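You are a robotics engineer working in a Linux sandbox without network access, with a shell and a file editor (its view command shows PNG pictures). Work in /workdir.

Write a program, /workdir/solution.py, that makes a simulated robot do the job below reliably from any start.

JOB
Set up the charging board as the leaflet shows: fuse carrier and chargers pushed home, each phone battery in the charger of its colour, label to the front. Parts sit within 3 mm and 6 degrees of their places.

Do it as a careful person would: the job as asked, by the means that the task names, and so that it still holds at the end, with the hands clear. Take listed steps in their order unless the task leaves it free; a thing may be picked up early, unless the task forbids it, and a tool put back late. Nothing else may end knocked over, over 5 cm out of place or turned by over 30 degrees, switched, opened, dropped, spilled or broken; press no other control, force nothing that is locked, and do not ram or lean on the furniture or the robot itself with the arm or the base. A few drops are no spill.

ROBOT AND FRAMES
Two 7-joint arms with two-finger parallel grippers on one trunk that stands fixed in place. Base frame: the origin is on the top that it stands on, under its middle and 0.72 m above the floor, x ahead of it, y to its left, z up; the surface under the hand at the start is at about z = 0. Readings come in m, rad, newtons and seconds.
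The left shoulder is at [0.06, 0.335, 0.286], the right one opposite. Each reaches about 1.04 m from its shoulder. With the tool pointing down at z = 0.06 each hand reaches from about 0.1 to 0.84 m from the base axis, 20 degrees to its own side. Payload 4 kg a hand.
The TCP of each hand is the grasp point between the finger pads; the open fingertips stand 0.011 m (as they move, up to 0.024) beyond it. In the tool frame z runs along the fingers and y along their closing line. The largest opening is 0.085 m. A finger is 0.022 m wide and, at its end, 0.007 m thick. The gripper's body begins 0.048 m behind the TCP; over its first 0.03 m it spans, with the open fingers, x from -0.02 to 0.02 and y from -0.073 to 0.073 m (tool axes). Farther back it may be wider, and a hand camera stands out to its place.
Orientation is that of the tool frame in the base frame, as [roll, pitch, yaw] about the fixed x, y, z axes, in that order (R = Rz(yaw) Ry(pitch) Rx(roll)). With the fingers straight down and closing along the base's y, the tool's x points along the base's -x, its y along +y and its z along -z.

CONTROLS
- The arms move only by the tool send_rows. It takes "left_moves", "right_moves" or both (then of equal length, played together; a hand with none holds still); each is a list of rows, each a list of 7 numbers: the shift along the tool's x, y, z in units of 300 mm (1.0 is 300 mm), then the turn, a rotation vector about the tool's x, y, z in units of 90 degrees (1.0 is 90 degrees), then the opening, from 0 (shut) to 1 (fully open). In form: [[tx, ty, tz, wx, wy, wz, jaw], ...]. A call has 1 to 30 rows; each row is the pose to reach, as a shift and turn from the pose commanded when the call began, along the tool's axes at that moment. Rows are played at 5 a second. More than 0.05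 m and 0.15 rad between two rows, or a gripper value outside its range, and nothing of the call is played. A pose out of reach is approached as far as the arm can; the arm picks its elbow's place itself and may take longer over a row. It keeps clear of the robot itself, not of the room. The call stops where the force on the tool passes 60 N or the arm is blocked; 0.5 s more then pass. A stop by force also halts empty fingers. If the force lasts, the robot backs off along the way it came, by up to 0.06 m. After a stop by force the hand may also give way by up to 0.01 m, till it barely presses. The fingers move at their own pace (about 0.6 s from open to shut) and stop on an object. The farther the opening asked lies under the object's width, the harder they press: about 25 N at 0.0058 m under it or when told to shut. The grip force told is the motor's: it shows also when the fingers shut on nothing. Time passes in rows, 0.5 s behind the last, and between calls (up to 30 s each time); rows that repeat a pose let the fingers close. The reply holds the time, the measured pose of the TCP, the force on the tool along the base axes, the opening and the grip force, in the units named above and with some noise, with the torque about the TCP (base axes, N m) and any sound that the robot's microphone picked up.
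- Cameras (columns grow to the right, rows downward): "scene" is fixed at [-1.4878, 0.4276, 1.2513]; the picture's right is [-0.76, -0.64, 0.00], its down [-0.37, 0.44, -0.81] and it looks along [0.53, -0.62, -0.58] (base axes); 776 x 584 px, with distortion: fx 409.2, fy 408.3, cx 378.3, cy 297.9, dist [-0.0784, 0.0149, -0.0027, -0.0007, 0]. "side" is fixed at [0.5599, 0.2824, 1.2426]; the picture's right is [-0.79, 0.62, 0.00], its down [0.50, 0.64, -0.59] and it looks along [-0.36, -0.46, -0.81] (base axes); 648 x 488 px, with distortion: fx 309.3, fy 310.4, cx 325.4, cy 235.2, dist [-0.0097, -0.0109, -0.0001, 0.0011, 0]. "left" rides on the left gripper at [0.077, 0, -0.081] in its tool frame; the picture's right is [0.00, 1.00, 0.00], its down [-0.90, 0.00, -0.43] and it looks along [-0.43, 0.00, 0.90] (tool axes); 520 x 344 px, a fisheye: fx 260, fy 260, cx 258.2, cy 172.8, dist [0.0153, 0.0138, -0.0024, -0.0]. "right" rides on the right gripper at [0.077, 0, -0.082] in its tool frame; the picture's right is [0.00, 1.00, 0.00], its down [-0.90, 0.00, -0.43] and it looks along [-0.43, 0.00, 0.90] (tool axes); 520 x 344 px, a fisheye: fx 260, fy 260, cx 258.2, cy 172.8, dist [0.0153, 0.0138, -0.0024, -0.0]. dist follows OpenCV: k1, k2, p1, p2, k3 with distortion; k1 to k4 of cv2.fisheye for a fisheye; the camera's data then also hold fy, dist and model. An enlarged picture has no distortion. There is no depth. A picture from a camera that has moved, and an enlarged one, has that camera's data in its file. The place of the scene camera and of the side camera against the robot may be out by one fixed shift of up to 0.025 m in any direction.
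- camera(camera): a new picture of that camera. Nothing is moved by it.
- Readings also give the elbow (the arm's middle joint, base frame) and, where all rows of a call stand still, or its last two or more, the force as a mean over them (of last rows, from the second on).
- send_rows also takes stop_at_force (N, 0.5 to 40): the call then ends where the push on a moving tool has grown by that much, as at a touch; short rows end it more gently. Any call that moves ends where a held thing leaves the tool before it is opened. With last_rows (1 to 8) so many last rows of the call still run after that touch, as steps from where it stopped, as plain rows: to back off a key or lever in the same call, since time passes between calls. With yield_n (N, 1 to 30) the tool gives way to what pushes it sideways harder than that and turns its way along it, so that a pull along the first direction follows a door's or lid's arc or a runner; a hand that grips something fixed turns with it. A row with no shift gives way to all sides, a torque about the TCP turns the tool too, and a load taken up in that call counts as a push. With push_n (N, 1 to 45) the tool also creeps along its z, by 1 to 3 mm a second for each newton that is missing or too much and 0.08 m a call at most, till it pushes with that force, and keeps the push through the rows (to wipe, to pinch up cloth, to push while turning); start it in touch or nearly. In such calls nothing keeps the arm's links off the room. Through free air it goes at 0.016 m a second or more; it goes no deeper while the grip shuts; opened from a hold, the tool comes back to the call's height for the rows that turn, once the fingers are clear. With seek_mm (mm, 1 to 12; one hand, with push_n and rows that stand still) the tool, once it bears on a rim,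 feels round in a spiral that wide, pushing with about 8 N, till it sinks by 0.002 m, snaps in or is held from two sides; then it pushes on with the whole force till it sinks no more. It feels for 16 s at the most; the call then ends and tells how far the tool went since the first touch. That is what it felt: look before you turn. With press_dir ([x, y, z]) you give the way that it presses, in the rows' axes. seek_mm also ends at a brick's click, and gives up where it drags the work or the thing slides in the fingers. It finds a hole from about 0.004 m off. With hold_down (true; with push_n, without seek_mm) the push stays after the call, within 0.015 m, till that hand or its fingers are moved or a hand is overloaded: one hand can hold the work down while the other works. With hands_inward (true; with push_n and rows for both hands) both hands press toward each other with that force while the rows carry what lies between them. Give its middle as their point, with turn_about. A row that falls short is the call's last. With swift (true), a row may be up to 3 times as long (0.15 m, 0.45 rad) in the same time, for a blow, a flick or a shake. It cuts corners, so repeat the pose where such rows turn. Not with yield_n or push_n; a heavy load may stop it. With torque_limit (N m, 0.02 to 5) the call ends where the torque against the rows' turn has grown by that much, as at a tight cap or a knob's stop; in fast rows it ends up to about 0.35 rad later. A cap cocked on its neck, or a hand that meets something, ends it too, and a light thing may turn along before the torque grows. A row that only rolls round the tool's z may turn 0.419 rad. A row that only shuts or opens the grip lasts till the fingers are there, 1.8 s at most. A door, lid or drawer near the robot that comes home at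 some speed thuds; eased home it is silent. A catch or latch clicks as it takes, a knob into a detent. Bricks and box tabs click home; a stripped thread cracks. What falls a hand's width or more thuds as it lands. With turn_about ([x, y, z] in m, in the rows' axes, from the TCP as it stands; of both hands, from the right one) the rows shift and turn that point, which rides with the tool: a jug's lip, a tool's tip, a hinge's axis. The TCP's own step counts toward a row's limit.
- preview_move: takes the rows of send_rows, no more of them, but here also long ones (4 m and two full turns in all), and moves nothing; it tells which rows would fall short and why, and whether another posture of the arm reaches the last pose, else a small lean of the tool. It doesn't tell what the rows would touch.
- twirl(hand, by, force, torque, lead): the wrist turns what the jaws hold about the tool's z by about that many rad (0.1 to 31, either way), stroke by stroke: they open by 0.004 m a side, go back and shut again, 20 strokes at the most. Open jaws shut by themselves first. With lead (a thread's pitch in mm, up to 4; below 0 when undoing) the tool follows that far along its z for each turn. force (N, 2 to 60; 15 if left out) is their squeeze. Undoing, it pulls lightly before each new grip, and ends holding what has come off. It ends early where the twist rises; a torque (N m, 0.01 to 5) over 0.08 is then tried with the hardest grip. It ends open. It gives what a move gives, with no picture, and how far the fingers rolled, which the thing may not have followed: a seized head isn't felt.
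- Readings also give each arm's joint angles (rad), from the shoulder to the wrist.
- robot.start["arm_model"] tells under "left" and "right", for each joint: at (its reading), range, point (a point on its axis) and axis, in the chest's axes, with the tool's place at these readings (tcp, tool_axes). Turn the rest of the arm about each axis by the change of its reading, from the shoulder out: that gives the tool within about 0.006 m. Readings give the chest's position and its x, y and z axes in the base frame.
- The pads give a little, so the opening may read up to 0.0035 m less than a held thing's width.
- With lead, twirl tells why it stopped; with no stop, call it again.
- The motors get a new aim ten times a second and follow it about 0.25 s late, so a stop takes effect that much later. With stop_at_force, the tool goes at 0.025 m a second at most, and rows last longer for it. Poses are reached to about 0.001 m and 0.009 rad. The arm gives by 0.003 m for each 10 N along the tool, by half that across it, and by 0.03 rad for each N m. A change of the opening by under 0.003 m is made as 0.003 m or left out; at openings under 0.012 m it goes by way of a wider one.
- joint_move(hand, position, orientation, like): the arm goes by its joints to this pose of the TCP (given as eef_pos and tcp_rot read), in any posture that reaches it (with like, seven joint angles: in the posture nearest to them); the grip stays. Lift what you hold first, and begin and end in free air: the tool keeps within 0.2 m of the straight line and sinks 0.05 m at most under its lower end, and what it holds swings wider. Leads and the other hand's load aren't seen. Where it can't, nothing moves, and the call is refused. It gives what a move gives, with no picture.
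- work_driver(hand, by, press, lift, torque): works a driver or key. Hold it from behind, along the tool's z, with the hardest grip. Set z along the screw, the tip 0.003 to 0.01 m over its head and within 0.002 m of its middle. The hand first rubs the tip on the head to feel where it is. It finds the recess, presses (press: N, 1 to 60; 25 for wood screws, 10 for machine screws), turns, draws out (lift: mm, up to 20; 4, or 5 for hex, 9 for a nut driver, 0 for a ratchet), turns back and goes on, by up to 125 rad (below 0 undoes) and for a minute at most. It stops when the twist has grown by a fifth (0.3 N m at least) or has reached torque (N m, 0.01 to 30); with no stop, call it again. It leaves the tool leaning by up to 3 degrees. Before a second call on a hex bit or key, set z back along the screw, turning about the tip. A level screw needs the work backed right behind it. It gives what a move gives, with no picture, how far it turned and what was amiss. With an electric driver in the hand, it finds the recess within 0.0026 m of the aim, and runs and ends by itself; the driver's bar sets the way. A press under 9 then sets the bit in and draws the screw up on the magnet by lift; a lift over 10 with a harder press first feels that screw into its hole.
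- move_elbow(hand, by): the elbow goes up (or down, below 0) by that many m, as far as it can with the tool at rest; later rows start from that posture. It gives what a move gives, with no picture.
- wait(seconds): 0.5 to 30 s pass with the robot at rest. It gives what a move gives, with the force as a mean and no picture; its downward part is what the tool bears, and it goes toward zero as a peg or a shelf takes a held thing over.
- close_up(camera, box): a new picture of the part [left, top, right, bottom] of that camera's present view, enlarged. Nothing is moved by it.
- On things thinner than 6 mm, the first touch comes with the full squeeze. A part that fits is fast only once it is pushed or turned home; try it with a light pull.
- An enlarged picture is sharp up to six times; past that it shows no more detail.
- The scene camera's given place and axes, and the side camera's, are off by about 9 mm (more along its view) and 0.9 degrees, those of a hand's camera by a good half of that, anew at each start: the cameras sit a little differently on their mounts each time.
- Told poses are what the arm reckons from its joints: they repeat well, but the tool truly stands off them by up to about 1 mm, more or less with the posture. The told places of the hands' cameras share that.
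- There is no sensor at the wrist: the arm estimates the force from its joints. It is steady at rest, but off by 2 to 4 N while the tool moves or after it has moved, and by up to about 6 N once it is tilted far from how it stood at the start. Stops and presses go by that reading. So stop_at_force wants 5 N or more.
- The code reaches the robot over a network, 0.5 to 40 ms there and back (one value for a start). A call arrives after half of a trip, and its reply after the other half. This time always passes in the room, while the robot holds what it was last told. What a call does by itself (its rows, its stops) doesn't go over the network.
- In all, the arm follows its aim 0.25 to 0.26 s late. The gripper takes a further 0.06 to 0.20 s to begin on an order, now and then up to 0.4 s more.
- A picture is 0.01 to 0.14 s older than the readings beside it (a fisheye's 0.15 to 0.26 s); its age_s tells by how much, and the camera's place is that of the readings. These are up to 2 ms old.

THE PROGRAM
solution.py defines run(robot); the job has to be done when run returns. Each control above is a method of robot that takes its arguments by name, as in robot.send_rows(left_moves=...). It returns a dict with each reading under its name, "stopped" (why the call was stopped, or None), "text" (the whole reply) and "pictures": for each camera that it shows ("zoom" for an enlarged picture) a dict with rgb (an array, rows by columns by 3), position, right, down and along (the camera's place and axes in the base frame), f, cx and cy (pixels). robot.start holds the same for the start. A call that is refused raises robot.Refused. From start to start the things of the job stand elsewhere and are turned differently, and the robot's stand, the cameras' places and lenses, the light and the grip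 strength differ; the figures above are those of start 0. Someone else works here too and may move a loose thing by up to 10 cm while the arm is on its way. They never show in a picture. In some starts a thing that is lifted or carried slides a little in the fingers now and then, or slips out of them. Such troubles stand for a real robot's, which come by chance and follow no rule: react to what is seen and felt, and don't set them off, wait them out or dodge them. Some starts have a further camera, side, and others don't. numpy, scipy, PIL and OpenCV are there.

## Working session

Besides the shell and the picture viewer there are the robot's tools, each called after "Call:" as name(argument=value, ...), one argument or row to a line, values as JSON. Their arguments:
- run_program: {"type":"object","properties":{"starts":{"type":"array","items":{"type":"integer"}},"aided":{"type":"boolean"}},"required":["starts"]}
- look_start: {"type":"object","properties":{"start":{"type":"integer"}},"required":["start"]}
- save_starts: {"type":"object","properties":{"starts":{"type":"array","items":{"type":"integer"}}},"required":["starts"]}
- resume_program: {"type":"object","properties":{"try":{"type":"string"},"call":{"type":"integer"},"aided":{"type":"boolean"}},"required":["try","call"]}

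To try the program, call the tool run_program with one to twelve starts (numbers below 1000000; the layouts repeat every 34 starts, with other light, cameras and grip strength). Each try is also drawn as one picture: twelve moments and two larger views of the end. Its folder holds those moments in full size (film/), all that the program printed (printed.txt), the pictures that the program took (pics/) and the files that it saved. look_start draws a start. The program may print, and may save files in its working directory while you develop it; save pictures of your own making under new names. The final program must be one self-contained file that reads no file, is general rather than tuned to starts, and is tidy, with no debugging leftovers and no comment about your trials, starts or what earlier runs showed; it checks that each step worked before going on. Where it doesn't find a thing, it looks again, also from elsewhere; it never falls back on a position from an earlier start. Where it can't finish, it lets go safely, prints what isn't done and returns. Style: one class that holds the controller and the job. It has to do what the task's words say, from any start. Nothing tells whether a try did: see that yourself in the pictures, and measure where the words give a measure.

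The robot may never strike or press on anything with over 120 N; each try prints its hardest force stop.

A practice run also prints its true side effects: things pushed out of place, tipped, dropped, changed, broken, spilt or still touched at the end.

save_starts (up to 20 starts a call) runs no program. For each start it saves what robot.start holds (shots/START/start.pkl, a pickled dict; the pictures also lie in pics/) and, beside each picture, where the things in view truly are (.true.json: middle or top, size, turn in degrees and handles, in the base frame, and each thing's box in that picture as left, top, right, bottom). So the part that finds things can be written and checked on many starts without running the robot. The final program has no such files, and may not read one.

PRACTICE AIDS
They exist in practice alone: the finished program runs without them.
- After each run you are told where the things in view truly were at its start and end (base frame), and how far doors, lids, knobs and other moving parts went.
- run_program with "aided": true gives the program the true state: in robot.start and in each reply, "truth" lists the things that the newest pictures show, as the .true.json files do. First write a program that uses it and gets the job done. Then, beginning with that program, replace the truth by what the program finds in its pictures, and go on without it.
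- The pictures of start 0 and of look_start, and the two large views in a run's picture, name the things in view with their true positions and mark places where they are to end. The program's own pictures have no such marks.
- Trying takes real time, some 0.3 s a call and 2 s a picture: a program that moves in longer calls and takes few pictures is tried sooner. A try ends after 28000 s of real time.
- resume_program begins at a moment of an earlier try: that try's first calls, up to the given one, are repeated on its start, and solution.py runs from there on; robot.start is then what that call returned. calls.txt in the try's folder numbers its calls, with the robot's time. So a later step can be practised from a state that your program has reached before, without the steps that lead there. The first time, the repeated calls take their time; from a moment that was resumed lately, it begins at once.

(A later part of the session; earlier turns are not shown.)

```bash
cd /workdir; sed -n 420,800p dev/main.py
```

```text
def outline(part, pose, view, others):
    """Points on the edges of a part that a picture shows, their normals, and which bound its colour."""
    kind, eye = part.kind, carry(inv(pose), view.eye[:3, 3])
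    ray, (a, b) = unit(kind.points - eye), kind.faces
    normal = unit(np.cross(kind.along, ray))
    normal *= np.sign(dot(normal, a + b))[:, None]
    rim = (dot(normal, a) >= 0) & (dot(normal, b) >= 0)
    keep = rim | (dot(ray, a) < -0.1) & (dot(ray, b) < -0.1) & (kind.radius[:, 0] < 1.3 * MM)
    points = (kind.points + kind.radius * np.where(rim[:, None], normal, (a + b) * 0.707))[keep]
    normal, rim, owner = normal[keep], rim[keep], kind.owner[keep]
    enter = entries(kind.cores, eye, points)
    enter[np.arange(len(points)), owner] = np.inf
    beside = entries(kind.cores[kind.painted], eye, points + normal * 1.2 * MM).min(axis=1)
    outer = rim & kind.painted[owner] & np.isinf(beside)
    points, normal = carry(pose, points), normal @ pose[:3, :3].T
    seen = (enter.min(axis=1) > 1 - 2 * MM / norm(eye)) & in_sight(view, points, others)
    if abs(pose[2, 2]) > 0.9 and not part.held:
        seen &= points[:, 2] > pose[2, 3] - kind.sunk
    return points[seen], normal[seen], outer[seen]


def find_edges(view, colour, points, normal, outer, reach):
    """How far along its normal the picture's edge lies from each point, its weight and its merit."""
    if (colour, reach) not in view.layers:
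        stack = np.dstack([np.log(view.rgb + 0.08), likeness(view, colour)])
        view.layers[colour, reach] = cv2.GaussianBlur(stack, (0, 0), max(0.6, reach * view.scale / 10))
    taps, each = np.linspace(-1, 1, 15), np.arange(len(points))
    profile = sample(view, view.layers[colour, reach],
                     points[:, None] + normal[:, None] * taps[:, None] * reach)
    change = profile[:, :-2] - profile[:, 2:]
    contrast, like = norm(change[..., :3], axis=2), np.pad(profile[..., 3], ((0, 0), (2, 2)), 'edge')
    fall = np.maximum(0, like[:, :-6] - like[:, 6:])
    if reach > 2.5 * MM:
        strength = np.where(outer[:, None], np.maximum(0, change[..., 3]), contrast * 0.3)
    else:
        strength = contrast * np.where(outer[:, None], 0.3 + 1.5 * fall, 1)
    best = np.argmax((strength * np.exp(-taps[1:-1] ** 2))[:, 1:-1], axis=1) + 1
    before, peak, after = (strength[each, best + i] for i in (-1, 0, 1))
    fraction = np.clip((after - before) / np.maximum(4 * peak - 2 * before - 2 * after, 1e-6), -0.7, 0.7)
    weight = ramp(peak, 0.03, 0.2) * (peak >= 0.9 * np.maximum(before, after))
    merit = weight * np.where(outer, ramp(fall[each, best], 0, 0.3), 1)
    return (taps[best + 1] + fraction / 7) * reach, weight, merit


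def stiffness(axes, shifts, turns):
    """Weights that hold a fit to its start, from the likely shifts (mm) and turns (degrees)."""
    spread = np.r_[np.multiply(shifts, MM), np.radians(turns)]
    both = np.kron(np.eye(2), axes[:3, :3])
    return both * (0.6 * MM / spread) ** 2 @ both.T


FREE, ON_FLOOR = np.zeros((6, 6)), stiffness(np.eye(4), (20, 20, 0.05), (0.1, 0.1, 60))
FINE = (4, 4, 2, 2, 1.2, 1.2)
STAGES = ((20, (16, 8, 4)), (6, FINE[:4]), (1, FINE))


def refine(part, views, start, reaches, others, hold=np.zeros((6, 6))):
    """Moves a part's model onto the edges within these reaches (mm). Gives a score and the pose."""
    pose, damping = start, np.diag(np.repeat([0.3, 0.3 * 0.02 ** 2], 3))
    for reach in np.multiply(reaches, MM):
        table = []
        for view in views:
            points, normal, outer = outline(part, pose, view, others)
            if len(points) > 4:
                table.append(np.c_[normal, np.cross(points - pose[:3, 3], normal), np.where(outer, 1, 0.5),
                                   np.transpose(find_edges(view, part.colour, points, normal, outer, reach))])
        if not table:
            return 0.0, pose
        table = np.concatenate(table)
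        slopes, (share, offset, weight, merit) = table[:, :6], table[:, 6:].T
        drift, step = np.r_[(pose - start)[:3, 3], turn_vector(pose @ inv(start))], np.zeros(6)
        for _ in range(4):
            trusted = slopes.T * share * weight / (1 + ((offset - slopes @ step) / (0.2 * reach)) ** 2)
            step = np.linalg.solve(trusted @ slopes + damping + hold, trusted @ offset - hold @ drift)
        pose = frame(turn(step[3:]) @ pose[:3, :3], pose[:3, 3] + step[:3])
    close = np.exp(-((offset - slopes @ step) / (0.3 * reach)) ** 2)
    return np.sum(close * merit * share) / (share.sum() + 4), pose


def paint_match(part, views, pose, others):
    """The share of a part's faces that show its colour, or its label, where the model has them."""
    inner = carry(pose @ part.kind.boxes[0], list(product(np.linspace(-0.8, 0.8, 5), repeat=3)))
    matches = []
    for view in views:
        eye = view.eye[:3, 3]
        enter = entries(pose @ part.kind.boxes, eye, inner)
        points = eye + (inner - eye) * np.minimum(enter.min(axis=1, keepdims=True), 1)
        like = sample(view, likeness(view, part.colour), points[None])[0]
        match = np.where(part.kind.painted[enter.argmin(axis=1)], like, 1 - like)
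        matches += list(match[in_sight(view, points, others)])
    return sum(matches) / (0.8 * len(matches) + 0.2 * len(views) * len(inner))


def levelled(pose):
    """The nearest pose that has one of its axes upright."""
    up = max((s * axis for s in (1, -1) for axis in pose[:3, :3].T), key=Z.dot)
    return frame(turn(unit(np.cross(up, Z)) * np.arccos(min(up[2], 1))) @ pose[:3, :3], pose[:3, 3])


def recognise(part, views, place, others, floor):
    """Tries a part's model about a place, lying and turned every way. Gives a score and the pose."""
    def judged(score, pose, slack):
        heart = pose @ part.kind.boxes[:1] @ frame(np.eye(3) * 0.3)
        sinking = floor - heights(pose @ part.kind.cores).min()
        floating = gaps(pose @ part.kind.solid, others).min(initial=1)
        return (score * (0.3 + 0.7 * paint_match(part, views, pose, others))
                * (gaps(heart, others).min(initial=1) > 0)
                * ramp(sinking, 3 * slack + 4 * MM, slack + 2 * MM)
                * (1 - 0.3 * ramp(floating, slack + 8 * MM, slack + 16 * MM))
                * (1 - 0.12 * ramp(apart(pose, levelled(pose))[1], 0.02, 0.1))), pose

    def starts(pose):
        level = levelled(pose)
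        drop = heights(level @ part.kind.solid).min() - floor
        if abs(drop) > 12 * MM:
            return [(pose, FREE), (level, FREE)]
        return [(pose, FREE), (shifted(level, -Z * drop), ON_FLOOR)]

    poses = [frame(turn(Z * heading * np.pi / 6) @ rest, place)
             for rest in [np.eye(3), DOWN, *LYING] for heading in range(12)]
    poses = [start for pose in poses for start in starts(pose)]
    for keep, reaches in STAGES:
        fits = [judged(*refine(part, views, pose, reaches, others, hold), reaches[-1] * MM)
                for pose, hold in poses]
        fits.sort(key=lambda fit: -fit[0])
        poses = [start for _, pose in fits[:keep] for start in starts(pose)]
    return fits[0]


def likely_places(part, views, xs, ys, floor, twin):
    """Places in an area where the pictures agree on a patch of the part's colour, the best first."""
    levels = floor + np.array([5, 15, 28, 40, 55, 70, 85, 100]) * MM
    grid = np.stack(np.meshgrid(xs, ys, levels), axis=-1).reshape(len(ys), -1, 3)
    points, total, count = grid.reshape(-1, 3), 0, 0
    for view in views:
        like, size = likeness(view, part.colour).copy(), int(part.kind.bulk * view.scale)
        for hull in project(view, corners(np.r_[view.fingers, twin])).clip(-5000, 5000):
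            cv2.fillConvexPoly(like, cv2.convexHull(hull.astype(np.int32)), 0)
        if part.kind is BATTERY:
            like = cv2.morphologyEx(like, cv2.MORPH_CLOSE, np.ones((size, size)))
        patch = cv2.blur(like, (size, size)) - 2 * cv2.blur(like, (3 * size, 3 * size))
        seen = in_sight(view, points)
        total, count = total + np.sqrt(sample(view, patch, grid).clip(0)).ravel() * seen, count + seen
    votes, places = total / (count + 0.5) * (count > 1), []
    while len(places) < 5 and votes.max() > 0.15:
        places.append(points[votes.argmax()])
        votes[norm((points - places[-1]) * [1, 1, 0.4], axis=1) < 1.3 * part.kind.bulk] = 0
    return places


def by_its_word(views, pose):
    """The fuse carrier's pose, turned over or round if the word on its head is seen to ask for it."""
    word = cv2.putText(np.zeros((70, 200), np.uint8), 'FUSE', (8, 56), cv2.FONT_HERSHEY_SIMPLEX, 2, 255, 8)
    left, top, wide, high = cv2.boundingRect(word)
    word = cv2.resize(word[top:top + high, left:left + wide], (62, 18), interpolation=cv2.INTER_AREA)
    word = cv2.GaussianBlur(word.astype(np.float32), (0, 0), 1)
    down, right = np.mgrid[-15:16, -37:38] * MM / 4
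    face = np.dstack([-down, -right, np.full(down.shape, 7 * MM)])

    def legibility(pose):
        return max((cv2.matchTemplate(sample(view, view.rgb.mean(axis=2), carry(pose, face)), word,
                                      cv2.TM_CCOEFF_NORMED).max()
                    for view in views if unit(carry(inv(pose), view.eye[:3, 3]))[2] > 0.4), default=0)

    best = max((pose @ frame(turn(axis * np.pi)) for axis in (0 * Z, X, Y, Z)), key=legibility)
    return best if legibility(best) > 0.55 else pose


# -------------------------------------------------------------------------- controller and job

class BoardSetter:
    """Works with one hand at a time, and looks through that hand's camera."""

    def __init__(self, robot):
        self.robot, self.state = robot, robot.start
        self.setbacks = (RuntimeError, robot.Refused)
        self.cameras = {}
        for self.hand in SIDES:
            picture = robot.camera(camera=self.hand)['pictures'][self.hand]
            self.cameras[self.hand] = SimpleNamespace(
                mount=inv(self.tool) @ self.told_eye(picture), error=np.eye(4), f=picture['f'],
                centre=np.array([picture['cx'], picture['cy']]), size=picture['rgb'].shape[1::-1],
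                tint=np.ones(3, np.float32))
        self.jaw, self.load = OPEN, None
        self.strip, self.floor, self.row, self.stands, self.tube = None, 12 * MM, None, [], None
        self.fuse = self.new_part('fuse carrier', FUSE, 'black')
        self.chargers = [self.new_part(f'{colour} charger', CHARGER, colour) for colour in STEP_ORDER]
        self.batteries = [self.new_part(f'{host.colour} phone battery', BATTERY, host.colour, host)
                          for host in self.chargers]
        self.parts = [self.fuse, *self.chargers, *self.batteries]

    @staticmethod
    def new_part(name, kind, colour, host=None):
        return SimpleNamespace(name=name, kind=kind, colour=colour, host=host, pose=None,
                               guess=None, held=False, pushed=False, done=False)

    @staticmethod
    def told_eye(picture):
        axes = np.transpose([picture['right'], picture['down'], picture['along']])
        return frame(axes, picture['position'])

    # What is known of the robot and of the table.

    @property
    def tool(self):
        rotation = Rotation.from_euler('xyz', self.state[f'{self.hand}_tcp_rot'])
        return frame(rotation.as_matrix(), self.state[f'{self.hand}_eef_pos'])

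    @property
    def width(self):
        return self.state[f'{self.hand}_grip_width']

    def things(self, without=None):
        """Boxes of the mat and of all that is known to be on it."""
        boxes = [box((400, 0, self.floor / MM - 50), (2000, 2000, 100)), *self.stands]
        if self.tube:
            boxes += [frame(turn(Z * k * np.pi / 4), [*self.tube, self.floor]) @ box((0, 0, 9), (14.8, 6.2, 18))
                      for k in range(4)]
        if self.strip is not None:
            boxes += [self.strip @ box((0.3, -20, -16), (76, 388, 32)),
                      self.strip @ box((-2, -20, -41), (110, 430, 18))]
        for part in self.parts:
            if part is not without and part.pose is not None and not part.held:
                boxes += list(part.pose @ part.kind.solid)
        return np.array(boxes)

    def things_near(self, place, part, reach=0.08):
        boxes = self.things(part)
        return boxes[gaps(frame(np.eye(3) * reach, place)[None], boxes)[0] < 0]

    def ceiling(self):
        """The height above which the hand and its load may go anywhere."""
        unseen = any(part.pose is None for part in self.parts)
        top = max(heights(self.things()).max(), self.floor + STRIP_HEIGHT)
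        return top + HEADROOM + 0.03 * unseen

    def overhang(self, tools):
        """How far the hand and its load hang below the grasp point at these poses."""
        boxes = gripper(self.width)
        if self.load:
            boxes = np.r_[boxes, inv(self.load.tool) @ self.load.part.kind.solid]
        return -(tools[..., 2, :3] @ corners(boxes).reshape(-1, 3).T).min()

    def home(self, part):
        if part.host:
            return self.home(part.host) @ frame(place=(8 * MM, 0, 37.5 * MM))
        if part is self.fuse:
            return self.strip @ frame(place=HOLES[-1] + Z * 8 * MM)
        return self.strip @ frame(place=(0, (2 - self.row.index(part.colour)) * PITCH, 11 * MM))

    # Moving.

    def rows(self, poses):
        steps = inv(self.tool) @ poses
        return np.c_[steps[:, :3, 3] / 0.3, turn_vector(steps) / (np.pi / 2),
                     np.full(len(steps), self.jaw / OPEN)].tolist()

    def send(self, rows, **options):
        self.state = self.robot.send_rows(**{f'{self.hand}_moves': rows}, **options)
        self.check_load()

    def check_load(self):
        if self.load and (self.width < self.load.width - 5 * MM
                          or 'left the tool' in (self.state['stopped'] or '')):
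            part = self.load.part
            self.forget_load()
            part.pose, part.guess = None, np.r_[self.tool[:2, 3], self.floor + 0.02]
            raise RuntimeError('it slipped out of the fingers')

    def forget_load(self):
        part = self.load.part
        part.pose, part.held, self.load = self.tool @ inv(self.load.tool), False, None

    def stay(self, count=1, **options):
        self.send([[0, 0, 0, 0, 0, 0, self.jaw / OPEN]] * count, **options)

    def set_jaw(self, opening):
        self.jaw = opening
        self.stay()

    def follow(self, poses):
        for first in range(0, len(poses), 24):
            stretch = poses[first:first + 24]
            self.send(self.rows(np.r_[stretch, stretch[-1:]]))
            distance, angle = apart(self.tool, stretch[-1])
            if distance > 8 * MM or angle > 0.06:
                raise RuntimeError(f'the arm fell short ({self.state["stopped"]})')

    def glide(self, goal, stride=0.04):
        if np.any(np.greater(apart(self.tool, goal), (2 * MM, 0.015))):
            self.follow(between(self.tool, goal, stride=stride))

    def feel(self, goal, back=np.zeros(3)):
        """Lines up at an offset from the goal, then goes slowly toward it and stops at a touch."""
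        start = shifted(goal, back) if back.any() else self.tool
        path = np.r_[between(self.tool, start, stride=0.01), between(start, goal, stride=0.01)]
        self.send(self.rows(path[:30]), stop_at_force=8)

    def rise(self, height):
        self.glide(shifted(self.tool, Z * max(0, height - self.tool[2, 3])))

    def lift_off(self):
        """Goes straight up in one row, which also takes up what the arm has given under a push."""
        self.send(self.rows([shifted(self.tool, Z * 0.04)] * 2))

    def push_down(self, force, rows=8, **options):
        """Pushes a little toward the shoulder, because the arm strays outward as it gives."""
        inward = unit(([0.06, 0.333 * SIDES[self.hand], 0] - self.tool[:3, 3]) * [1, 1, 0])
        way = unit(0.12 * inward - Z) @ self.tool[:3, :3]
        self.stay(rows, push_n=force, press_dir=way.tolist(), **options)

    def swing_to(self, goal):
        """Goes by the joints, through free air, into the arm's usual posture."""
        self.state = self.robot.joint_move(
            hand=self.hand, position=goal[:3, 3].tolist(), like=posture(self.hand, goal)[0].tolist(),
            orientation=Rotation.from_matrix(goal[:3, :3]).as_euler('xyz').tolist())
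        self.check_load()

    def travel(self, goal, jaw=None):
        """Goes up to the ceiling, across, and down to the goal."""
        start = self.tool
        wrist = self.state[f'{self.hand}_joint angles'][6] + SIDES[self.hand] * twist(start, goal)
        level = self.ceiling() + self.overhang(np.r_[[start], between(start, goal)])
        self.rise(level)
        self.jaw = self.jaw if jaw is None else jaw
        path = between(self.tool, shifted(goal, Z * max(0, level - goal[2, 3])))
        rows = self.rows(np.r_[path[::len(path) // 24 + 1], [path[-1], goal]])
        if (abs(wrist - posture(self.hand, goal)[0][6]) > np.pi
                or 'fall short' in self.robot.preview_move(**{f'{self.hand}_moves': rows})['text']):
            level = self.ceiling() + 0.14
            self.rise(level)
            self.swing_to(shifted(goal, Z * max(0, level - goal[2, 3])))
        else:
            self.follow(path)
        self.glide(goal)

    def parking_place(self):
        return frame(turn(Z * 0.4 * SIDES[self.hand]) @ DOWN, (0.4, 0.38 * SIDES[self.hand], 0.3))

    def use(self, hand):
        """Parks the other hand, if that one was at work."""
        if hand != self.hand:
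            self.travel(self.parking_place(), OPEN)
            self.hand = hand

    def use_hand_near(self, place):
        if place[1] * SIDES[self.hand] < -0.16 * ramp(place[0], 0.6, 0.48):
            self.use('left' if place[1] > 0 else 'right')

    # Looking.

    def snap(self, point, radius):
        """An enlarged picture of what lies about a point, taken with the arm at rest."""
        self.state = self.robot.wait(seconds=0.5)
        camera = self.cameras[self.hand]
        local = carry(inv(self.tool @ camera.mount @ camera.error), point)
        middle = camera.centre + camera.f * np.arctan2(norm(local[:2]), local[2]) * unit(local[:2])
        half = camera.f * radius / norm(local)
        part = np.clip([middle - half, middle + half], 0, np.subtract(camera.size, 1))
        picture = self.robot.close_up(camera=self.hand, box=part.ravel().tolist())['pictures']['zoom']
        return SimpleNamespace(
            rgb=np.minimum(np.float32(picture['rgb']) / 255 / camera.tint, 1), layers={},
            eye=self.told_eye(picture) @ camera.error,
            f=picture['f'], centre=np.array([picture['cx'], picture['cy']]),
            scale=picture['f'] / local[2], fingers=self.tool @ gripper(self.width)[2:])

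    def look(self, point, offset, radius, rotation=DOWN):
        """A picture from the given offset, or from higher up where the hand cannot go there."""
        camera, offset = self.cameras[self.hand], np.array(offset)
        goal = frame(rotation, point + offset - rotation @ camera.mount[:3, 3])
        lacking = self.ceiling() - heights(goal @ gripper(OPEN)).min()
        goal = shifted(goal, offset / offset[2] * max(0, lacking))
        goal = min((shifted(goal, Z * lift) for lift in np.arange(6) * 0.03),
                   key=lambda pose: max(1, posture(self.hand, pose)[1]) + pose[2, 3])
        self.travel(goal, OPEN)
        return self.snap(point, radius)

    def find_strip(self):
        """Finds the strip by its holes, looking from straight before it in the end."""
        height = self.floor + STRIP_HEIGHT
        for x, y in product((0.45, 0.35, 0.55), (0, -0.15, 0.15)):
```

```bash
cd /workdir; sed -n 800,1181p dev/main.py
```

```text
        for x, y in product((0.45, 0.35, 0.55), (0, -0.15, 0.15)):
            place = np.array([x, y, height])
            for _ in range(3):
                votes, strip = match_strip(self.look(place, (-0.1, 0, 0.3), 0.23), height)
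                if votes < 6:
                    break
                if votes > 10 and norm((strip[:3, 3] - place)[:2]) < 0.04:
                    return strip
                place = np.r_[strip[:2, 3], height]
        raise RuntimeError('the strip is not to be seen')

    def calibrate(self):
        """Measures the strip, and how this hand's camera sits, from pictures at many angles."""
        side, camera = SIDES[self.hand], self.cameras[self.hand]
        stations = [(0.03, 0.25, 0, 0, 0), (-0.04, 0.18, 0, 0.4, 0), (0.1, 0.18, -0.5, 0, 0),
                    (0, 0.18, 0.45, -0.3, 0), (0.03, 0.18, 0, -0.5, 1.5), (0.07, 0.19, 0, 0, 3),
                    (0, 0.19, 0, 0, 1.5), (0.1, 0.18, 0, 0, 0)]
        for further in (1, 1.2, 1.4):
            strip, views = self.find_strip(), []
            for along, distance, roll, pitch, yaw in stations:
                rotation = turn(X * side * roll) @ turn(Y * pitch) @ turn(Z * side * yaw) @ DOWN
                offset = -rotation @ camera.mount[:3, 2] * distance * further
                views.append(self.look(carry(strip, Y * side * along), offset, distance / 2, rotation))
            try:
                error, self.strip = adjust(views, strip)
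            except RuntimeError:
                continue
            camera.error, self.floor = camera.error @ error, self.strip[2, 3] - STRIP_HEIGHT
            pixels = np.concatenate([view.rgb[::8, ::8].reshape(-1, 3) + 0.01 for view in views])
            camera.tint = np.median(pixels / pixels.mean(axis=1, keepdims=True), axis=0)
            return
        raise RuntimeError(f'the {self.hand} camera could not be measured against the strip')

    def read_leaflet(self):
        """Reads which charger goes into which socket from the leaflet behind the strip."""
        for pitch, y in product((-0.5, -0.3), (-0.14, -0.06, -0.22, 0.04, 0.14)):
            place = carry(self.strip, (0.16, y, -0.01))
            self.row = read_row(self.look(place, (-0.28, 0.04, 0.22), 0.13, turn(Y * pitch) @ DOWN))
            if self.row:
                return
        raise RuntimeError('the leaflet could not be read')

    def candidates(self, part, views, xs, ys):
        twin = [other.pose @ other.kind.solid for other in self.parts
                if other is not part and other.colour == part.colour and other.pose is not None]
        return likely_places(part, views, xs, ys, self.floor, np.reshape(twin, (-1, 4, 4)))

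    def inspect(self, part, place, angle=0.0):
        """Looks for a part about a place from two sides, and measures it and its neighbours."""
        self.use_hand_near(place)
        heading = turn(Z * (angle + np.sign(place[1]) * 0.6 * ramp(abs(place[1]), 0.22, 0.45)))
        try:
            views = [self.look(place, heading @ [-0.09, side * 0.07, 0.18], 0.075, heading @ DOWN)
                     for side in np.array([1, -1]) * (1 if self.tool[1, 3] > place[1] else -1)]
        except self.robot.Refused:
            return False
        if part is self.fuse and place[2] < self.floor + 0.04:
            self.tube = find_tube(views, self.floor) or self.tube
        area, fits = np.arange(-0.07, 0.07, 0.003), []
        for start in [place, *self.candidates(part, views, place[0] + area, place[1] + area)[:3]]:
            fits.append(recognise(part, views, start, self.things_near(start, part), self.floor))
            if fits[-1][0] > SURE:
                break
        score, pose = max(fits, key=lambda fit: fit[0])
        if score < RECOGNISED:
            return False
        part.pose = by_its_word(views, pose) if part is self.fuse else pose
        for other in self.parts:
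            if not (other is part or other.done or other.pose is None) and apart(other.pose, pose)[0] < 0.06:
                self.remeasure(other, views, stiffness(other.pose, (2, 2, 1), (3, 3, 3)))
        return norm(pose[:3, 3] - place) < 0.04 or self.inspect(part, pose[:3, 3], angle)

    def search(self, parts):
        """Looks over the whole mat for these parts, from ever other places, and then from close by."""
        views = []
        for x, aside, angle in ((0.36, 0, 0), (0.48, 0, 0.4), (0.3, 0.06, -0.4)):
            for hand in sorted(SIDES, key=lambda hand: hand != self.hand):
                self.use(hand)
                views += [self.look(np.array([x, y * SIDES[hand], self.floor]), (-0.12, aside, 0.29), 0.2)
                          for y in (0.38, 0.24, 0.1)]
            area = np.arange(0.16, 0.6, 0.005), np.arange(-0.52, 0.52, 0.005)
            parts = [part for part in parts if not any(
                self.inspect(part, place, angle) for place in self.candidates(part, views, *area))]
            if not parts:
                return
        raise RuntimeError(f'not to be seen: {", ".join(part.name for part in parts)}')

    def remeasure(self, part, views, hold, least=GLIMPSED):
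        """Corrects a part's pose by these pictures. Tells whether it is still about there."""
        others = self.things_near(part.pose[:3, 3], part)
        if self.load:
            others = np.r_[others, self.tool @ inv(self.load.tool) @ self.load.part.kind.solid]
        score, pose = refine(part, views, part.pose, FINE, others, hold)
        there = score > least and apart(pose, part.pose)[0] < 6 * MM
        if there:
            part.pose = pose
        return there

    def locate(self, part):
        """Measures a part where it was last, or else finds it anew."""
        place = part.guess if part.pose is None else part.pose[:3, 3]
        if place is None or not (self.inspect(part, place) or self.inspect(part, place, 0.4)):
            part.pose = None
            self.search([part])

    def note_stands(self):
        """Adds the rails, the battery holders and the fuse carrier's tube to what is in the way."""
        def on_floor(pose, *block):
            heading = np.arctan2(pose[1, 0], pose[0, 0])
            return frame(turn(Z * heading), [*pose[:2, 3], self.floor]) @ box(*block)

        self.stands = [on_floor(part.pose, (0, 0, 6), (16, 44, 12))
                       for part in self.batteries if part.pose[2, 2] > 0.95]
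        places = np.array([part.pose[:3, 3] for part in self.chargers])
        lines = [(part.pose, carry(inv(part.pose), places) / MM) for part in self.chargers]
        line, local = max(lines, key=lambda line: np.sum(np.abs(line[1][:, 0]) < 4))
        along = local[np.abs(local[:, 0]) < 4, 1]
        length = np.ptp(along) + 60 + 140 * (len(places) - len(along))
        self.stands += [on_floor(line, (x, (along.min() + along.max()) / 2, 12.5), (6, length, 25))
                        for x in (-23, 23)]
        if self.fuse.pose[2, 2] > 0.9:
            self.tube = tuple(self.fuse.pose[:2, 3])

    def check_strip(self):
        """Follows the strip, with all that is in it, if it has been moved."""
        seated = [part for part in self.chargers if part.done]
        if seated:
            expected = self.home(seated[0])
            self.locate(seated[0])
            change = seated[0].pose @ inv(expected)
        else:
            change = self.find_strip() @ inv(self.strip)
        strip = change @ self.strip
        strip = frame(turn(Z * np.arctan2(strip[1, 0], strip[0, 0])), [*strip[:2, 3], self.strip[2, 3]])
        if norm(carry(strip, SCREWS) - carry(self.strip, SCREWS), axis=1).max() > 6 * MM:
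            self.strip = strip
            for part in self.parts:
                if part.done:
                    part.pose = self.home(part)

    # Planning.

    def best_move(self, part, hand, pose, targets):
        """The cheapest pinch that takes a part from a pose to one of the (target, added cost)."""
        leaflet = self.strip @ frame(turn(Y * 0.62), (0.11, 0, -0.06)) @ box((50, 0, 165), (100, 900, 330))
        obstacles = [np.r_[inv(at) @ np.r_[self.things_near(at[:3, 3], part, 0.14), [leaflet]],
                           part.kind.solid] for at in (pose, *(target for target, _ in targets))]
        options, best = pinches(part.kind, pose), SimpleNamespace(cost=WORST_COST, target=None)
        tools = np.reshape([pinch.tool for pinch in options], (-1, 4, 4))
        at_start = [pinch.cost for pinch in options] + strain(hand, pose @ tools)
        costs = np.array([at_start + added + strain(hand, target @ tools) for target, added in targets])
        crowded = {}
        for goal, index in zip(*np.unravel_index(np.argsort(costs, axis=None), costs.shape)):
            pinch, cost = options[index], costs[goal, index]
            if cost >= best.cost:
                break
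            openings = pinch.width + np.array([4.5, 8, 14]) * MM
            if index not in crowded:
                crowded[index] = crowding(pinch, openings, obstacles[0])
            if cost + crowded[index].min() < best.cost:
                from_above = SimpleNamespace(**{**vars(pinch), 'up': targets[goal][0][2, :3]})
                total = cost + crowded[index] + crowding(from_above, openings, obstacles[1 + goal]) / 2
                if total.min() < best.cost:
                    best = SimpleNamespace(**{**vars(pinch), 'cost': total.min()}, hand=hand, part=part,
                                           opening=openings[total.argmin()], target=targets[goal][0])
        return best

    def resting_places(self, part):
        """Poses of a part lying on the freest spot of the mat before the strip."""
        things = self.things(part)[1:]
        spots = [np.array([x, y, self.floor]) for x in np.arange(-0.17, -0.11, 0.02) + self.strip[0, 3]
                 for y in np.arange(-0.14, 0.14, 0.02)]
        spot = max(spots, key=lambda spot: gaps(frame(np.eye(3) * MM, spot)[None], things).min())
        poses = [frame(turn(Z * heading * np.pi / 4) @ rest, spot)
                 for rest in LYING[:2 if part.kind is BATTERY else 4] for heading in range(8)]
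        return [shifted(pose, Z * (self.floor - heights(pose @ part.kind.solid).min())) for pose in poses]

    def plan(self, part):
        """A move into the part's seat, or else to a place on the mat from which there is one."""
        home, count = self.home(part), part.kind.headings
        seats = [(home @ frame(turn(Z * 2 * np.pi * k / count)), DETOUR_COST * (k > 0))
                 for k in range(count)]
        hands, moves = sorted(SIDES, key=lambda hand: -SIDES[hand] * part.pose[1, 3]), []
        for resting, hand in product((False, True), hands):
            targets = seats
            if resting:
                targets = [(pose, self.best_move(part, hand, pose, seats).cost / 2 + DETOUR_COST)
                           for pose in self.resting_places(part)]
            moves.append(self.best_move(part, hand, part.pose, targets))
            moves[-1].resting = resting
            if moves[-1].cost < WORST_COST / 2:
                break
        move = min(moves, key=lambda move: move.cost)
        if move.target is None:
            raise RuntimeError('the fingers cannot get at it')
        return move

    # Handling.

    def pick(self, move, trusting):
        part = move.part
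        self.use(move.hand)
        up, goal = part.pose[:3, :3] @ move.up, part.pose @ move.tool
        depth = heights(part.pose @ part.kind.solid).max() - heights(goal @ gripper(move.width)).min()
        self.travel(shifted(goal, up * (depth + 15 * MM)), move.opening)
        view = self.snap(part.pose[:3, 3], 0.05)
        hold = stiffness(np.eye(4), (1, 1, 0.3), (0.5, 0.5, 1))
        if not (self.remeasure(part, [view], hold, part.kind.plain) or trusting):
            raise RuntimeError('it is no longer where it was')
        goal = part.pose @ move.tool
        self.feel(goal, up * (depth + 15 * MM))
        if apart(self.tool, goal)[0] > 2.5 * MM:
            raise RuntimeError('something is in the way of the fingers')
        self.set_jaw(0)
        if not -4 * MM < self.width - move.width < 2.5 * MM:
            self.set_jaw(move.opening)
            raise RuntimeError('the fingers did not close on it')
        taken = inv(part.pose) @ self.tool
        move.tool = move.tool @ frame(place=(inv(move.tool) @ taken)[:3, 3] * [1, 0, 1])
        move.origin, move.width, part.held, part.pushed, self.load = part.pose, self.width, True, False, move
        self.glide(shifted(self.tool, up * 20 * MM), stride=0.008)

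    def check_grip(self, view):
        """Measures how the load sits between the pads, where it may have slid."""
        move, tool = self.load, self.tool
        pose, downhill = tool @ inv(move.tool), unit(tool[2, 1] * tool[:3, 1] - Z)
        hold = stiffness(tool, (1.5, 0.3, 2), (0.5, 2, 0.5))
        pads = tool @ box((0, 0, fingertip(self.width) / MM - 20), (20, 1, 36))
        starts = [shifted(pose, downhill * slide * MM) for slide in range(0, 29, 4)]
        best, _ = refine(move.part, [view], pose, FINE[-2:], NOTHING, 4 * hold)
        best = max(GLIMPSED, best + 0.1)
        for start in starts:
            score, found = refine(move.part, [view], start, FINE, NOTHING, hold)
            score -= 0.002 * apart(found, pose)[0] / MM
            if score > best and gaps(pads[None], found @ move.part.kind.solid).min() < 0:
                best, move.tool = score, inv(found) @ tool

    def check_seat(self, part, view):
        """Corrects the strip's place by a picture of a part's seat. Tells whether the seat is there."""
        if part.host:
            home = part.host.pose = self.home(part.host)
            if not self.remeasure(part.host, [view], stiffness(home, (2, 2, 2), (0.3, 0.3, 0.5))):
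                return False
            slot = CHARGER.boxes[2, None, :3, 3]
            marks, pixels = carry(home, slot), project(view, carry(part.host.pose, slot))
        else:
            holes, pixels = match_holes(view, self.strip, 7 * MM)
            marks = carry(self.strip, holes)
        if len(marks):
            shift = np.median(on_level(view, pixels, marks[0, 2]) - marks, axis=0)
            self.strip = shifted(self.strip, shift)
        return len(marks) > 0

    def hover(self, target):
        goal = target @ self.load.tool
        self.travel(shifted(goal, Z * (self.ceiling() + self.overhang(goal) - goal[2, 3])))

    def insert(self, move, trusting):
        """Lowers the load into its seat as far as it goes freely, and pushes it if held from above."""
        part = move.part
        heading = inv(self.home(part)) @ move.target

        def height():
            return (self.tool @ inv(move.tool))[2, 3] - self.home(part)[2, 3]

        self.hover(move.target)
        for _ in range(3):
            middle = self.home(part)[:3, 3] + Z * height() / 2
            view = self.snap(middle, 0.08)
            self.check_grip(view)
            if not (self.check_seat(part, view) or trusting):
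                raise RuntimeError('its seat is not where it was')
            goal = self.home(part) @ heading @ move.tool
            self.feel(shifted(goal, -Z * 3 * MM), Z * (height() + 3 * MM))
            if height() > part.kind.entry:
                self.push_down(9, 1, seek_mm=4)
            if height() < part.kind.entry:
                break
            self.lift_off()
        else:
            raise RuntimeError('it does not enter its seat')
        if self.tool[2, 2] < -0.9 and apart(heading, np.eye(4))[1] < 0.1:
            self.push_down(part.kind.push)
            part.pushed = part.kind is BATTERY or 'snap' in self.state['text']
        self.release()

    def lay_down(self, target):
        self.hover(target)
        goal = target @ self.load.tool
        self.feel(shifted(goal, -Z * MM), Z * (self.tool[2, 3] - goal[2, 3]))
        self.release()

    def release(self):
        opening = self.load.opening
        self.forget_load()
        self.set_jaw(opening)
        self.lift_off()

    def press(self, part):
        """Presses a part home from above, with the fingers shut."""
        top = corners(part.pose @ part.kind.solid).reshape(-1, 3)
        spot = top[np.argsort(top[:, 2])[-4:]].mean(axis=0)
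        goal = frame(self.strip[:3, :3] @ DOWN, spot + Z * fingertip(0))
        self.travel(shifted(goal, Z * 10 * MM), 0)
        self.feel(shifted(goal, -Z * part.kind.entry))
        self.push_down(1.2 * part.kind.push)
        self.lift_off()
        part.pushed = True

    def let_go(self):
        """Puts a load back where it was taken, or lowers it where it is, and lifts the hand clear."""
        try:
            if self.load:
                self.lay_down(self.load.origin)
        except self.setbacks:
            if self.load:
                self.feel(shifted(self.tool, Z * (self.floor - self.tool[2, 3])))
                self.release()
        self.rise(self.ceiling() + self.overhang(self.tool))

    # The job.

    def fit(self, part):
        """Looks at a part and does what it still needs, until it is seen to be home."""
        part.done, setback = False, False
        for _ in range(ATTEMPTS):
            try:
                if setback:
                    self.let_go()
                    self.check_strip()
                self.locate(part)
                offset = inv(self.home(part)) @ part.pose
                aside, above, angle = norm(offset[:2, 3]), offset[2, 3], norm(turn_vector(offset))
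                in_seat = aside < 3 * MM and above < part.kind.entry and angle < np.radians(6)
                if in_seat and part.pushed and above < 1.8 * MM:
                    part.done = True
                    return
                if in_seat:
                    self.press(part)
                elif part.pushed and not setback:
                    raise RuntimeError('it does not look seated')
                else:
                    move = self.plan(part)
                    self.pick(move, trusting=setback)
                    if move.resting:
                        self.lay_down(move.target)
                    else:
                        self.insert(move, trusting=setback)
                setback = False
            except self.setbacks as trouble:
                print(f'{part.name}: {trouble}; looking again')
                setback = True
        raise RuntimeError(f'the {part.name} could not be fitted')

    def prepare(self):
        for self.hand in SIDES:
            self.swing_to(self.parking_place())
        self.calibrate()
        self.read_leaflet()
        self.use('left')
        self.calibrate()
        self.search([*self.chargers, *self.batteries, self.fuse])
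        self.note_stands()

    def run(self):
        try:
            self.prepare()
            for part in self.parts + self.batteries:
                self.fit(part)
        except self.setbacks as trouble:
            print(f'Stopped: {trouble}')
        try:
            self.let_go()
            self.travel(self.parking_place(), OPEN)
        except self.setbacks as trouble:
            print(f'The {self.hand} hand is not parked: {trouble}')
        left = [part.name for part in self.parts if not part.done]
        print(f'Not done: {", ".join(left)}' if left else 'The charging board is set up.')


def run(robot):
    BoardSetter(robot).run()
```

```bash
cd /workdir; cat dev/wrap.py; cat dev/build.sh dev/s.sh dev/c.sh dev/e; cat dev/ed.py; cat dev/off.py; ls runs
```

```text
# ---- development wrapper (not part of the final program)
import pickle, time, traceback, builtins
LOG = open('log.txt', 'w', buffering=1)
np.set_printoptions(precision=1, suppress=True, linewidth=200)
def log(*a): builtins.print(*a, file=LOG)
def print(*a): builtins.print(*a); log('PRINT', *a)
def brief(T):
    if T is None: return 'None'
    return '%s%s' % (T[:3, 3] * 1000, Rotation.from_matrix(T[:3, :3]).as_euler('xyz', degrees=True))
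import warnings; warnings.simplefilter('ignore')
DEV = SimpleNamespace(n=0, calls=0, truth={}, depth=0, job=None)
class Spy:
    def __init__(s, r): s._r = r; s.start = r.start; s.Refused = r.Refused
    def __getattr__(s, name):
        def call(**kw):
            DEV.calls += 1
            r = getattr(s._r, name)(**kw)
            for t in r.get('truth') or []: DEV.truth[t['name']] = t
            if name in ('send_rows', 'joint_move'):
                h = kw.get('hand') or ('left' if 'left_moves' in kw else 'right')
                ex = [l[:150] for l in r['text'].split('\n') if not l.startswith(('left_', 'right_', 'chest', 'clock', 'left joints', 'right joints'))]
                opt = {k: v for k, v in kw.items() if k in ('stop_at_force', 'push_n', 'seek_mm')}
                log('    .%d %.1f %s %s' % (DEV.calls, r['clock'], 'JM' if name == 'joint_move' else len(kw[h + '_moves']), h[0]), np.array(r[h + '_eef_pos']) * 1000, 'F', r[h + '_force'], 'w%.1f' % (r[h + '_grip_width'] * 1000), 'q', np.array(r[h + '_joint angles']), 'el%.2f' % r[h + '_elbow'][2], opt or '', ex or '')
            if name == 'preview_move' and 'fall short' in r['text']: log('    PREVIEW', r['text'][:200].replace('\n', ' '))
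            return r
        return call
def truth(part):
    t = DEV.truth.get(part.name)
    return '' if not t else 'TRUE %s yaw %s tilt %s' % (np.array(t['centre']) * 1000, (t['yaw'] + 270) % 360 - 180, t['tilt'])
def centre(part, pose):
    c = corners(pose @ part.kind.solid).reshape(-1, 3); l = corners(part.kind.solid).reshape(-1, 3)
    return carry(pose, (l.min(0) + l.max(0)) / 2) * 1000
def trace(name, after=None):
    f = getattr(BoardSetter, name)
    def g(self, *a, **k):
        t = time.process_time()
        try: r = f(self, *a, **k)
        except Exception as e:
            log('  %s FAILED %r' % (name, e)); raise
        log('  %s %.1fs' % (name, time.process_time() - t), after(self, r, *a) if after else '')
        return r
    setattr(BoardSetter, name, g)
def dump(self, v, *a):
    DEV.n += 1; v.id = DEV.n
    if CONFIG.get('dump', True):
        pickle.dump(dict(vars(v), rgb=(v.rgb * self.cameras[self.hand].tint * 255).round().astype(np.uint8), tint=self.cameras[self.hand].tint, layers={}, tool=self.tool, hand=self.hand, floor=self.floor, strip=self.strip, stands=self.stands, tube=self.tube, poses={p.name: p.pose for p in self.parts}, load=self.load and (self.load.part.name, self.load.tool), truth=dict(DEV.truth), point=a[0]), open('v%03d.pkl' % DEV.n, 'wb'))
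    return 'v%03d' % DEV.n
trace('snap', dump)
trace('find_strip', lambda s, r: brief(r))
trace('calibrate', lambda s, r: 'error %s strip %s' % (brief(s.cameras[s.hand].error), brief(s.strip)))
trace('read_leaflet', lambda s, r: s.row)
trace('candidates', lambda s, r, p, *a: '%s %s' % (p.name, [(x * 1000).round().astype(int).tolist() for x in r]))
trace('inspect', lambda s, r, p, *a: '%s %s %s c%s %s' % (p.name, r, brief(p.pose), centre(p, p.pose) if r else '', truth(p)))
trace('remeasure', lambda s, r, p, *a: '%s %s %.2f %s c%s %s' % (p.name, r, DEV.last, brief(p.pose), centre(p, p.pose), truth(p)))
trace('note_stands', lambda s, r: [(b[:3, 3] * 1000).round().tolist() for b in s.stands[5:]] + [s.tube])
trace('check_strip', lambda s, r: brief(s.strip))
trace('plan', lambda s, m, p: '%s %s cost %.1f open %.1f rest %s grip %s target %s' % (p.name, m.hand, m.cost, m.opening * 1000, m.resting, brief(m.tool), brief(m.target)))
trace('pick', lambda s, r, m, *a: brief(m.tool))
trace('check_grip', lambda s, r, v: 'grip %s c%s %s' % (brief(s.load.tool), centre(s.load.part, s.tool @ inv(s.load.tool)), truth(s.load.part)))
trace('check_seat', lambda s, r, p, v: '%s home %s' % (r, brief(s.home(p))))
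trace('insert'); trace('press'); trace('lay_down'); trace('let_go'); trace('search')
trace('fit', lambda s, r, p: 'DONE %s offset %s %s' % (p.name, brief(inv(s.home(p)) @ p.pose), truth(p)))
_refine, _recognise, _match = refine, recognise, match_strip
def refine(*a):
    r = _refine(*a); DEV.last = r[0]
    if a[0].held: log('     inhand %.2f' % r[0], centre(a[0], r[1]))
    return r
def recognise(part, views, place, *a):
    r = _recognise(part, views, place, *a); log('     recognise', part.name, [v.id for v in views], place * 1000, '%.2f' % r[0], brief(r[1])); return r
def match_strip(*a):
    r = _match(*a); log('     votes %.1f' % r[0]); return r
def run(robot):
    job = DEV.job = BoardSetter(Spy(robot))
    if 'setup' in CONFIG: CONFIG['setup'](job)
    try: job.run()
    except Exception:
        log(traceback.format_exc()); builtins.print(traceback.format_exc()[-900:])
    log('CPU %.0f calls %d pictures %d' % (time.process_time(), DEV.calls, DEV.n))
CONFIG = {}
#!/bin/bash
# build.sh [extra.py]: dev solution = main + wrapper + extra
cd /workdir; cat dev/main.py dev/wrap.py $1 > solution.py
#!/bin/bash
# summary of a run
grep -E "${2:-plan|DONE|PRINT|FAILED|CPU}" /workdir/runs/$1/log.txt | sed 's/  */ /g' | cut -c1-${3:-200}
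#!/bin/bash
# context before a pattern
grep -B${3:-8} -A${4:-0} -E "$2" /workdir/runs/$1/log.txt | grep -vE "inhand|snap 0|candidates" | sed 's/ q \[[^]]*\]//; s/  */ /g; s/stopped in row//; s/the force on the tool changed.*/force/; s/the . *tool went since the first touch//' | cut -c1-${5:-170}
#!/bin/bash
# reads an edit script on stdin
( echo "import sys; sys.path.insert(0,'/workdir/dev')"; echo "from ed import *"; cat; echo; echo "save()" ) > /tmp/edit.py; python3 /tmp/edit.py
s=open('/workdir/dev/main.py').read()
def rep(a,b):
    global s
    assert s.count(a)==1,(s.count(a),a)
    s=s.replace(a,b)
def cut(a,b,new):
    global s
    assert s.count(a)==1,(s.count(a),a)
    i=s.index(a); j=s.index(b,i); s=s[:i]+new+s[j:]
def save(): open('/workdir/dev/main.py','w').write(s)
import sys,pickle,warnings,time; warnings.simplefilter('ignore')
sys.path.insert(0,'/workdir/dev')
import main as M
from main import *
from mont import mont
np.set_printoptions(precision=1,suppress=True,linewidth=200)
import functools
@functools.cache
def old_tint(run,hand):
    vs=[v for v in (V(run,n) for n in range(1,20)) if v.hand==hand]
    px=np.concatenate([v.rgb[::8,::8].reshape(-1,3)+0.01 for v in vs]); return np.median(px/px.mean(1,keepdims=True),axis=0)
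def V(run,n):
    d=pickle.load(open(f'/workdir/runs/{run}/v{n:03d}.pkl','rb')); v=SimpleNamespace(**d); v.rgb=v.rgb.astype(np.float32)/255
    v.rgb/=v.tint if hasattr(v,'tint') else old_tint(run,v.hand) if n>19 else 1
    v.rgb=v.rgb.clip(0,1); return v
def brief(T): return 'None' if T is None else '%s%s'%(T[:3,3]*1000,Rotation.from_matrix(T[:3,:3]).as_euler('xyz',degrees=True))
def J(v,known=True):
    j=BoardSetter.__new__(BoardSetter); j.load=None; j.tube=getattr(v,'tube',None); j.strip,j.floor,j.stands=v.strip,v.floor,v.stands; j.row=['red','yellow','green','blue','orange']; j.hand=v.hand
    j.fuse=j.new_part('fuse carrier',FUSE,'black'); j.chargers=[j.new_part(f'{c} charger',CHARGER,c) for c in STEP_ORDER]
    j.batteries=[j.new_part(f'{h.colour} phone battery',BATTERY,h.colour,h) for h in j.chargers]; j.parts=[j.fuse,*j.chargers,*j.batteries]
    j.by={p.name:p for p in j.parts}
    if known:
        for p in j.parts: p.pose=v.poses[p.name]
    return j
def bgr(v): return np.ascontiguousarray((v.rgb[:,:,::-1].clip(0,1)*255).astype(np.uint8))
def draw(v,part,pose,others=np.empty((0,4,4)),crop=0.05,size=400):
    im=bgr(v); c=project(v,pose[:3,3]); r=crop*v.f/((pose[:3,3]-v.eye[:3,3])@v.eye[:3,2]); k=size/2/r
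    im=cv2.warpAffine(im,np.array([[k,0,size/2-k*c[0]],[0,k,size/2-k*c[1]]]),(size,size),flags=cv2.INTER_CUBIC)
    p,n,o=outline(part,pose,v,others)
    for q,oo in zip((project(v,p)-c)*k+size/2,o): cv2.circle(im,(int(round(q[0]*8)),int(round(q[1]*8))),10,(255,0,255) if oo else (255,255,0),-1,cv2.LINE_AA,3)
    return im
if __name__=='__main__':
    run,cols,size=sys.argv[1],int(sys.argv[2]),int(sys.argv[3]); ns=[int(a) for a in sys.argv[4:]]
    mont([bgr(V(run,n)) for n in ns],cols,size,names=[str(n) for n in ns])
004_start7
005_start7
006_start0
007_start0
008_start20
009_start20
010_start1
010_start17
010_start2
010_start21
010_start22
010_start23
010_start24
010_start25
010_start26
010_start5
010_start8
010_start9
011_start25
011_start26
011_start27
011_start28
011_start29
011_start30
011_start31
011_start32
011_start33
011_start9
012_start31
013_start31
014_start1
014_start13
014_start15
014_start19
014_start3
014_start30
014_start6
014_start7
015_start15
015_start19
015_start3
015_start6
016_start20
017_start20
018_start20
019_start0
019_start1
019_start6
020_start1
020_start11
020_start13
020_start3
021_start11
021_start15
021_start26
021_start31
021_start9
```

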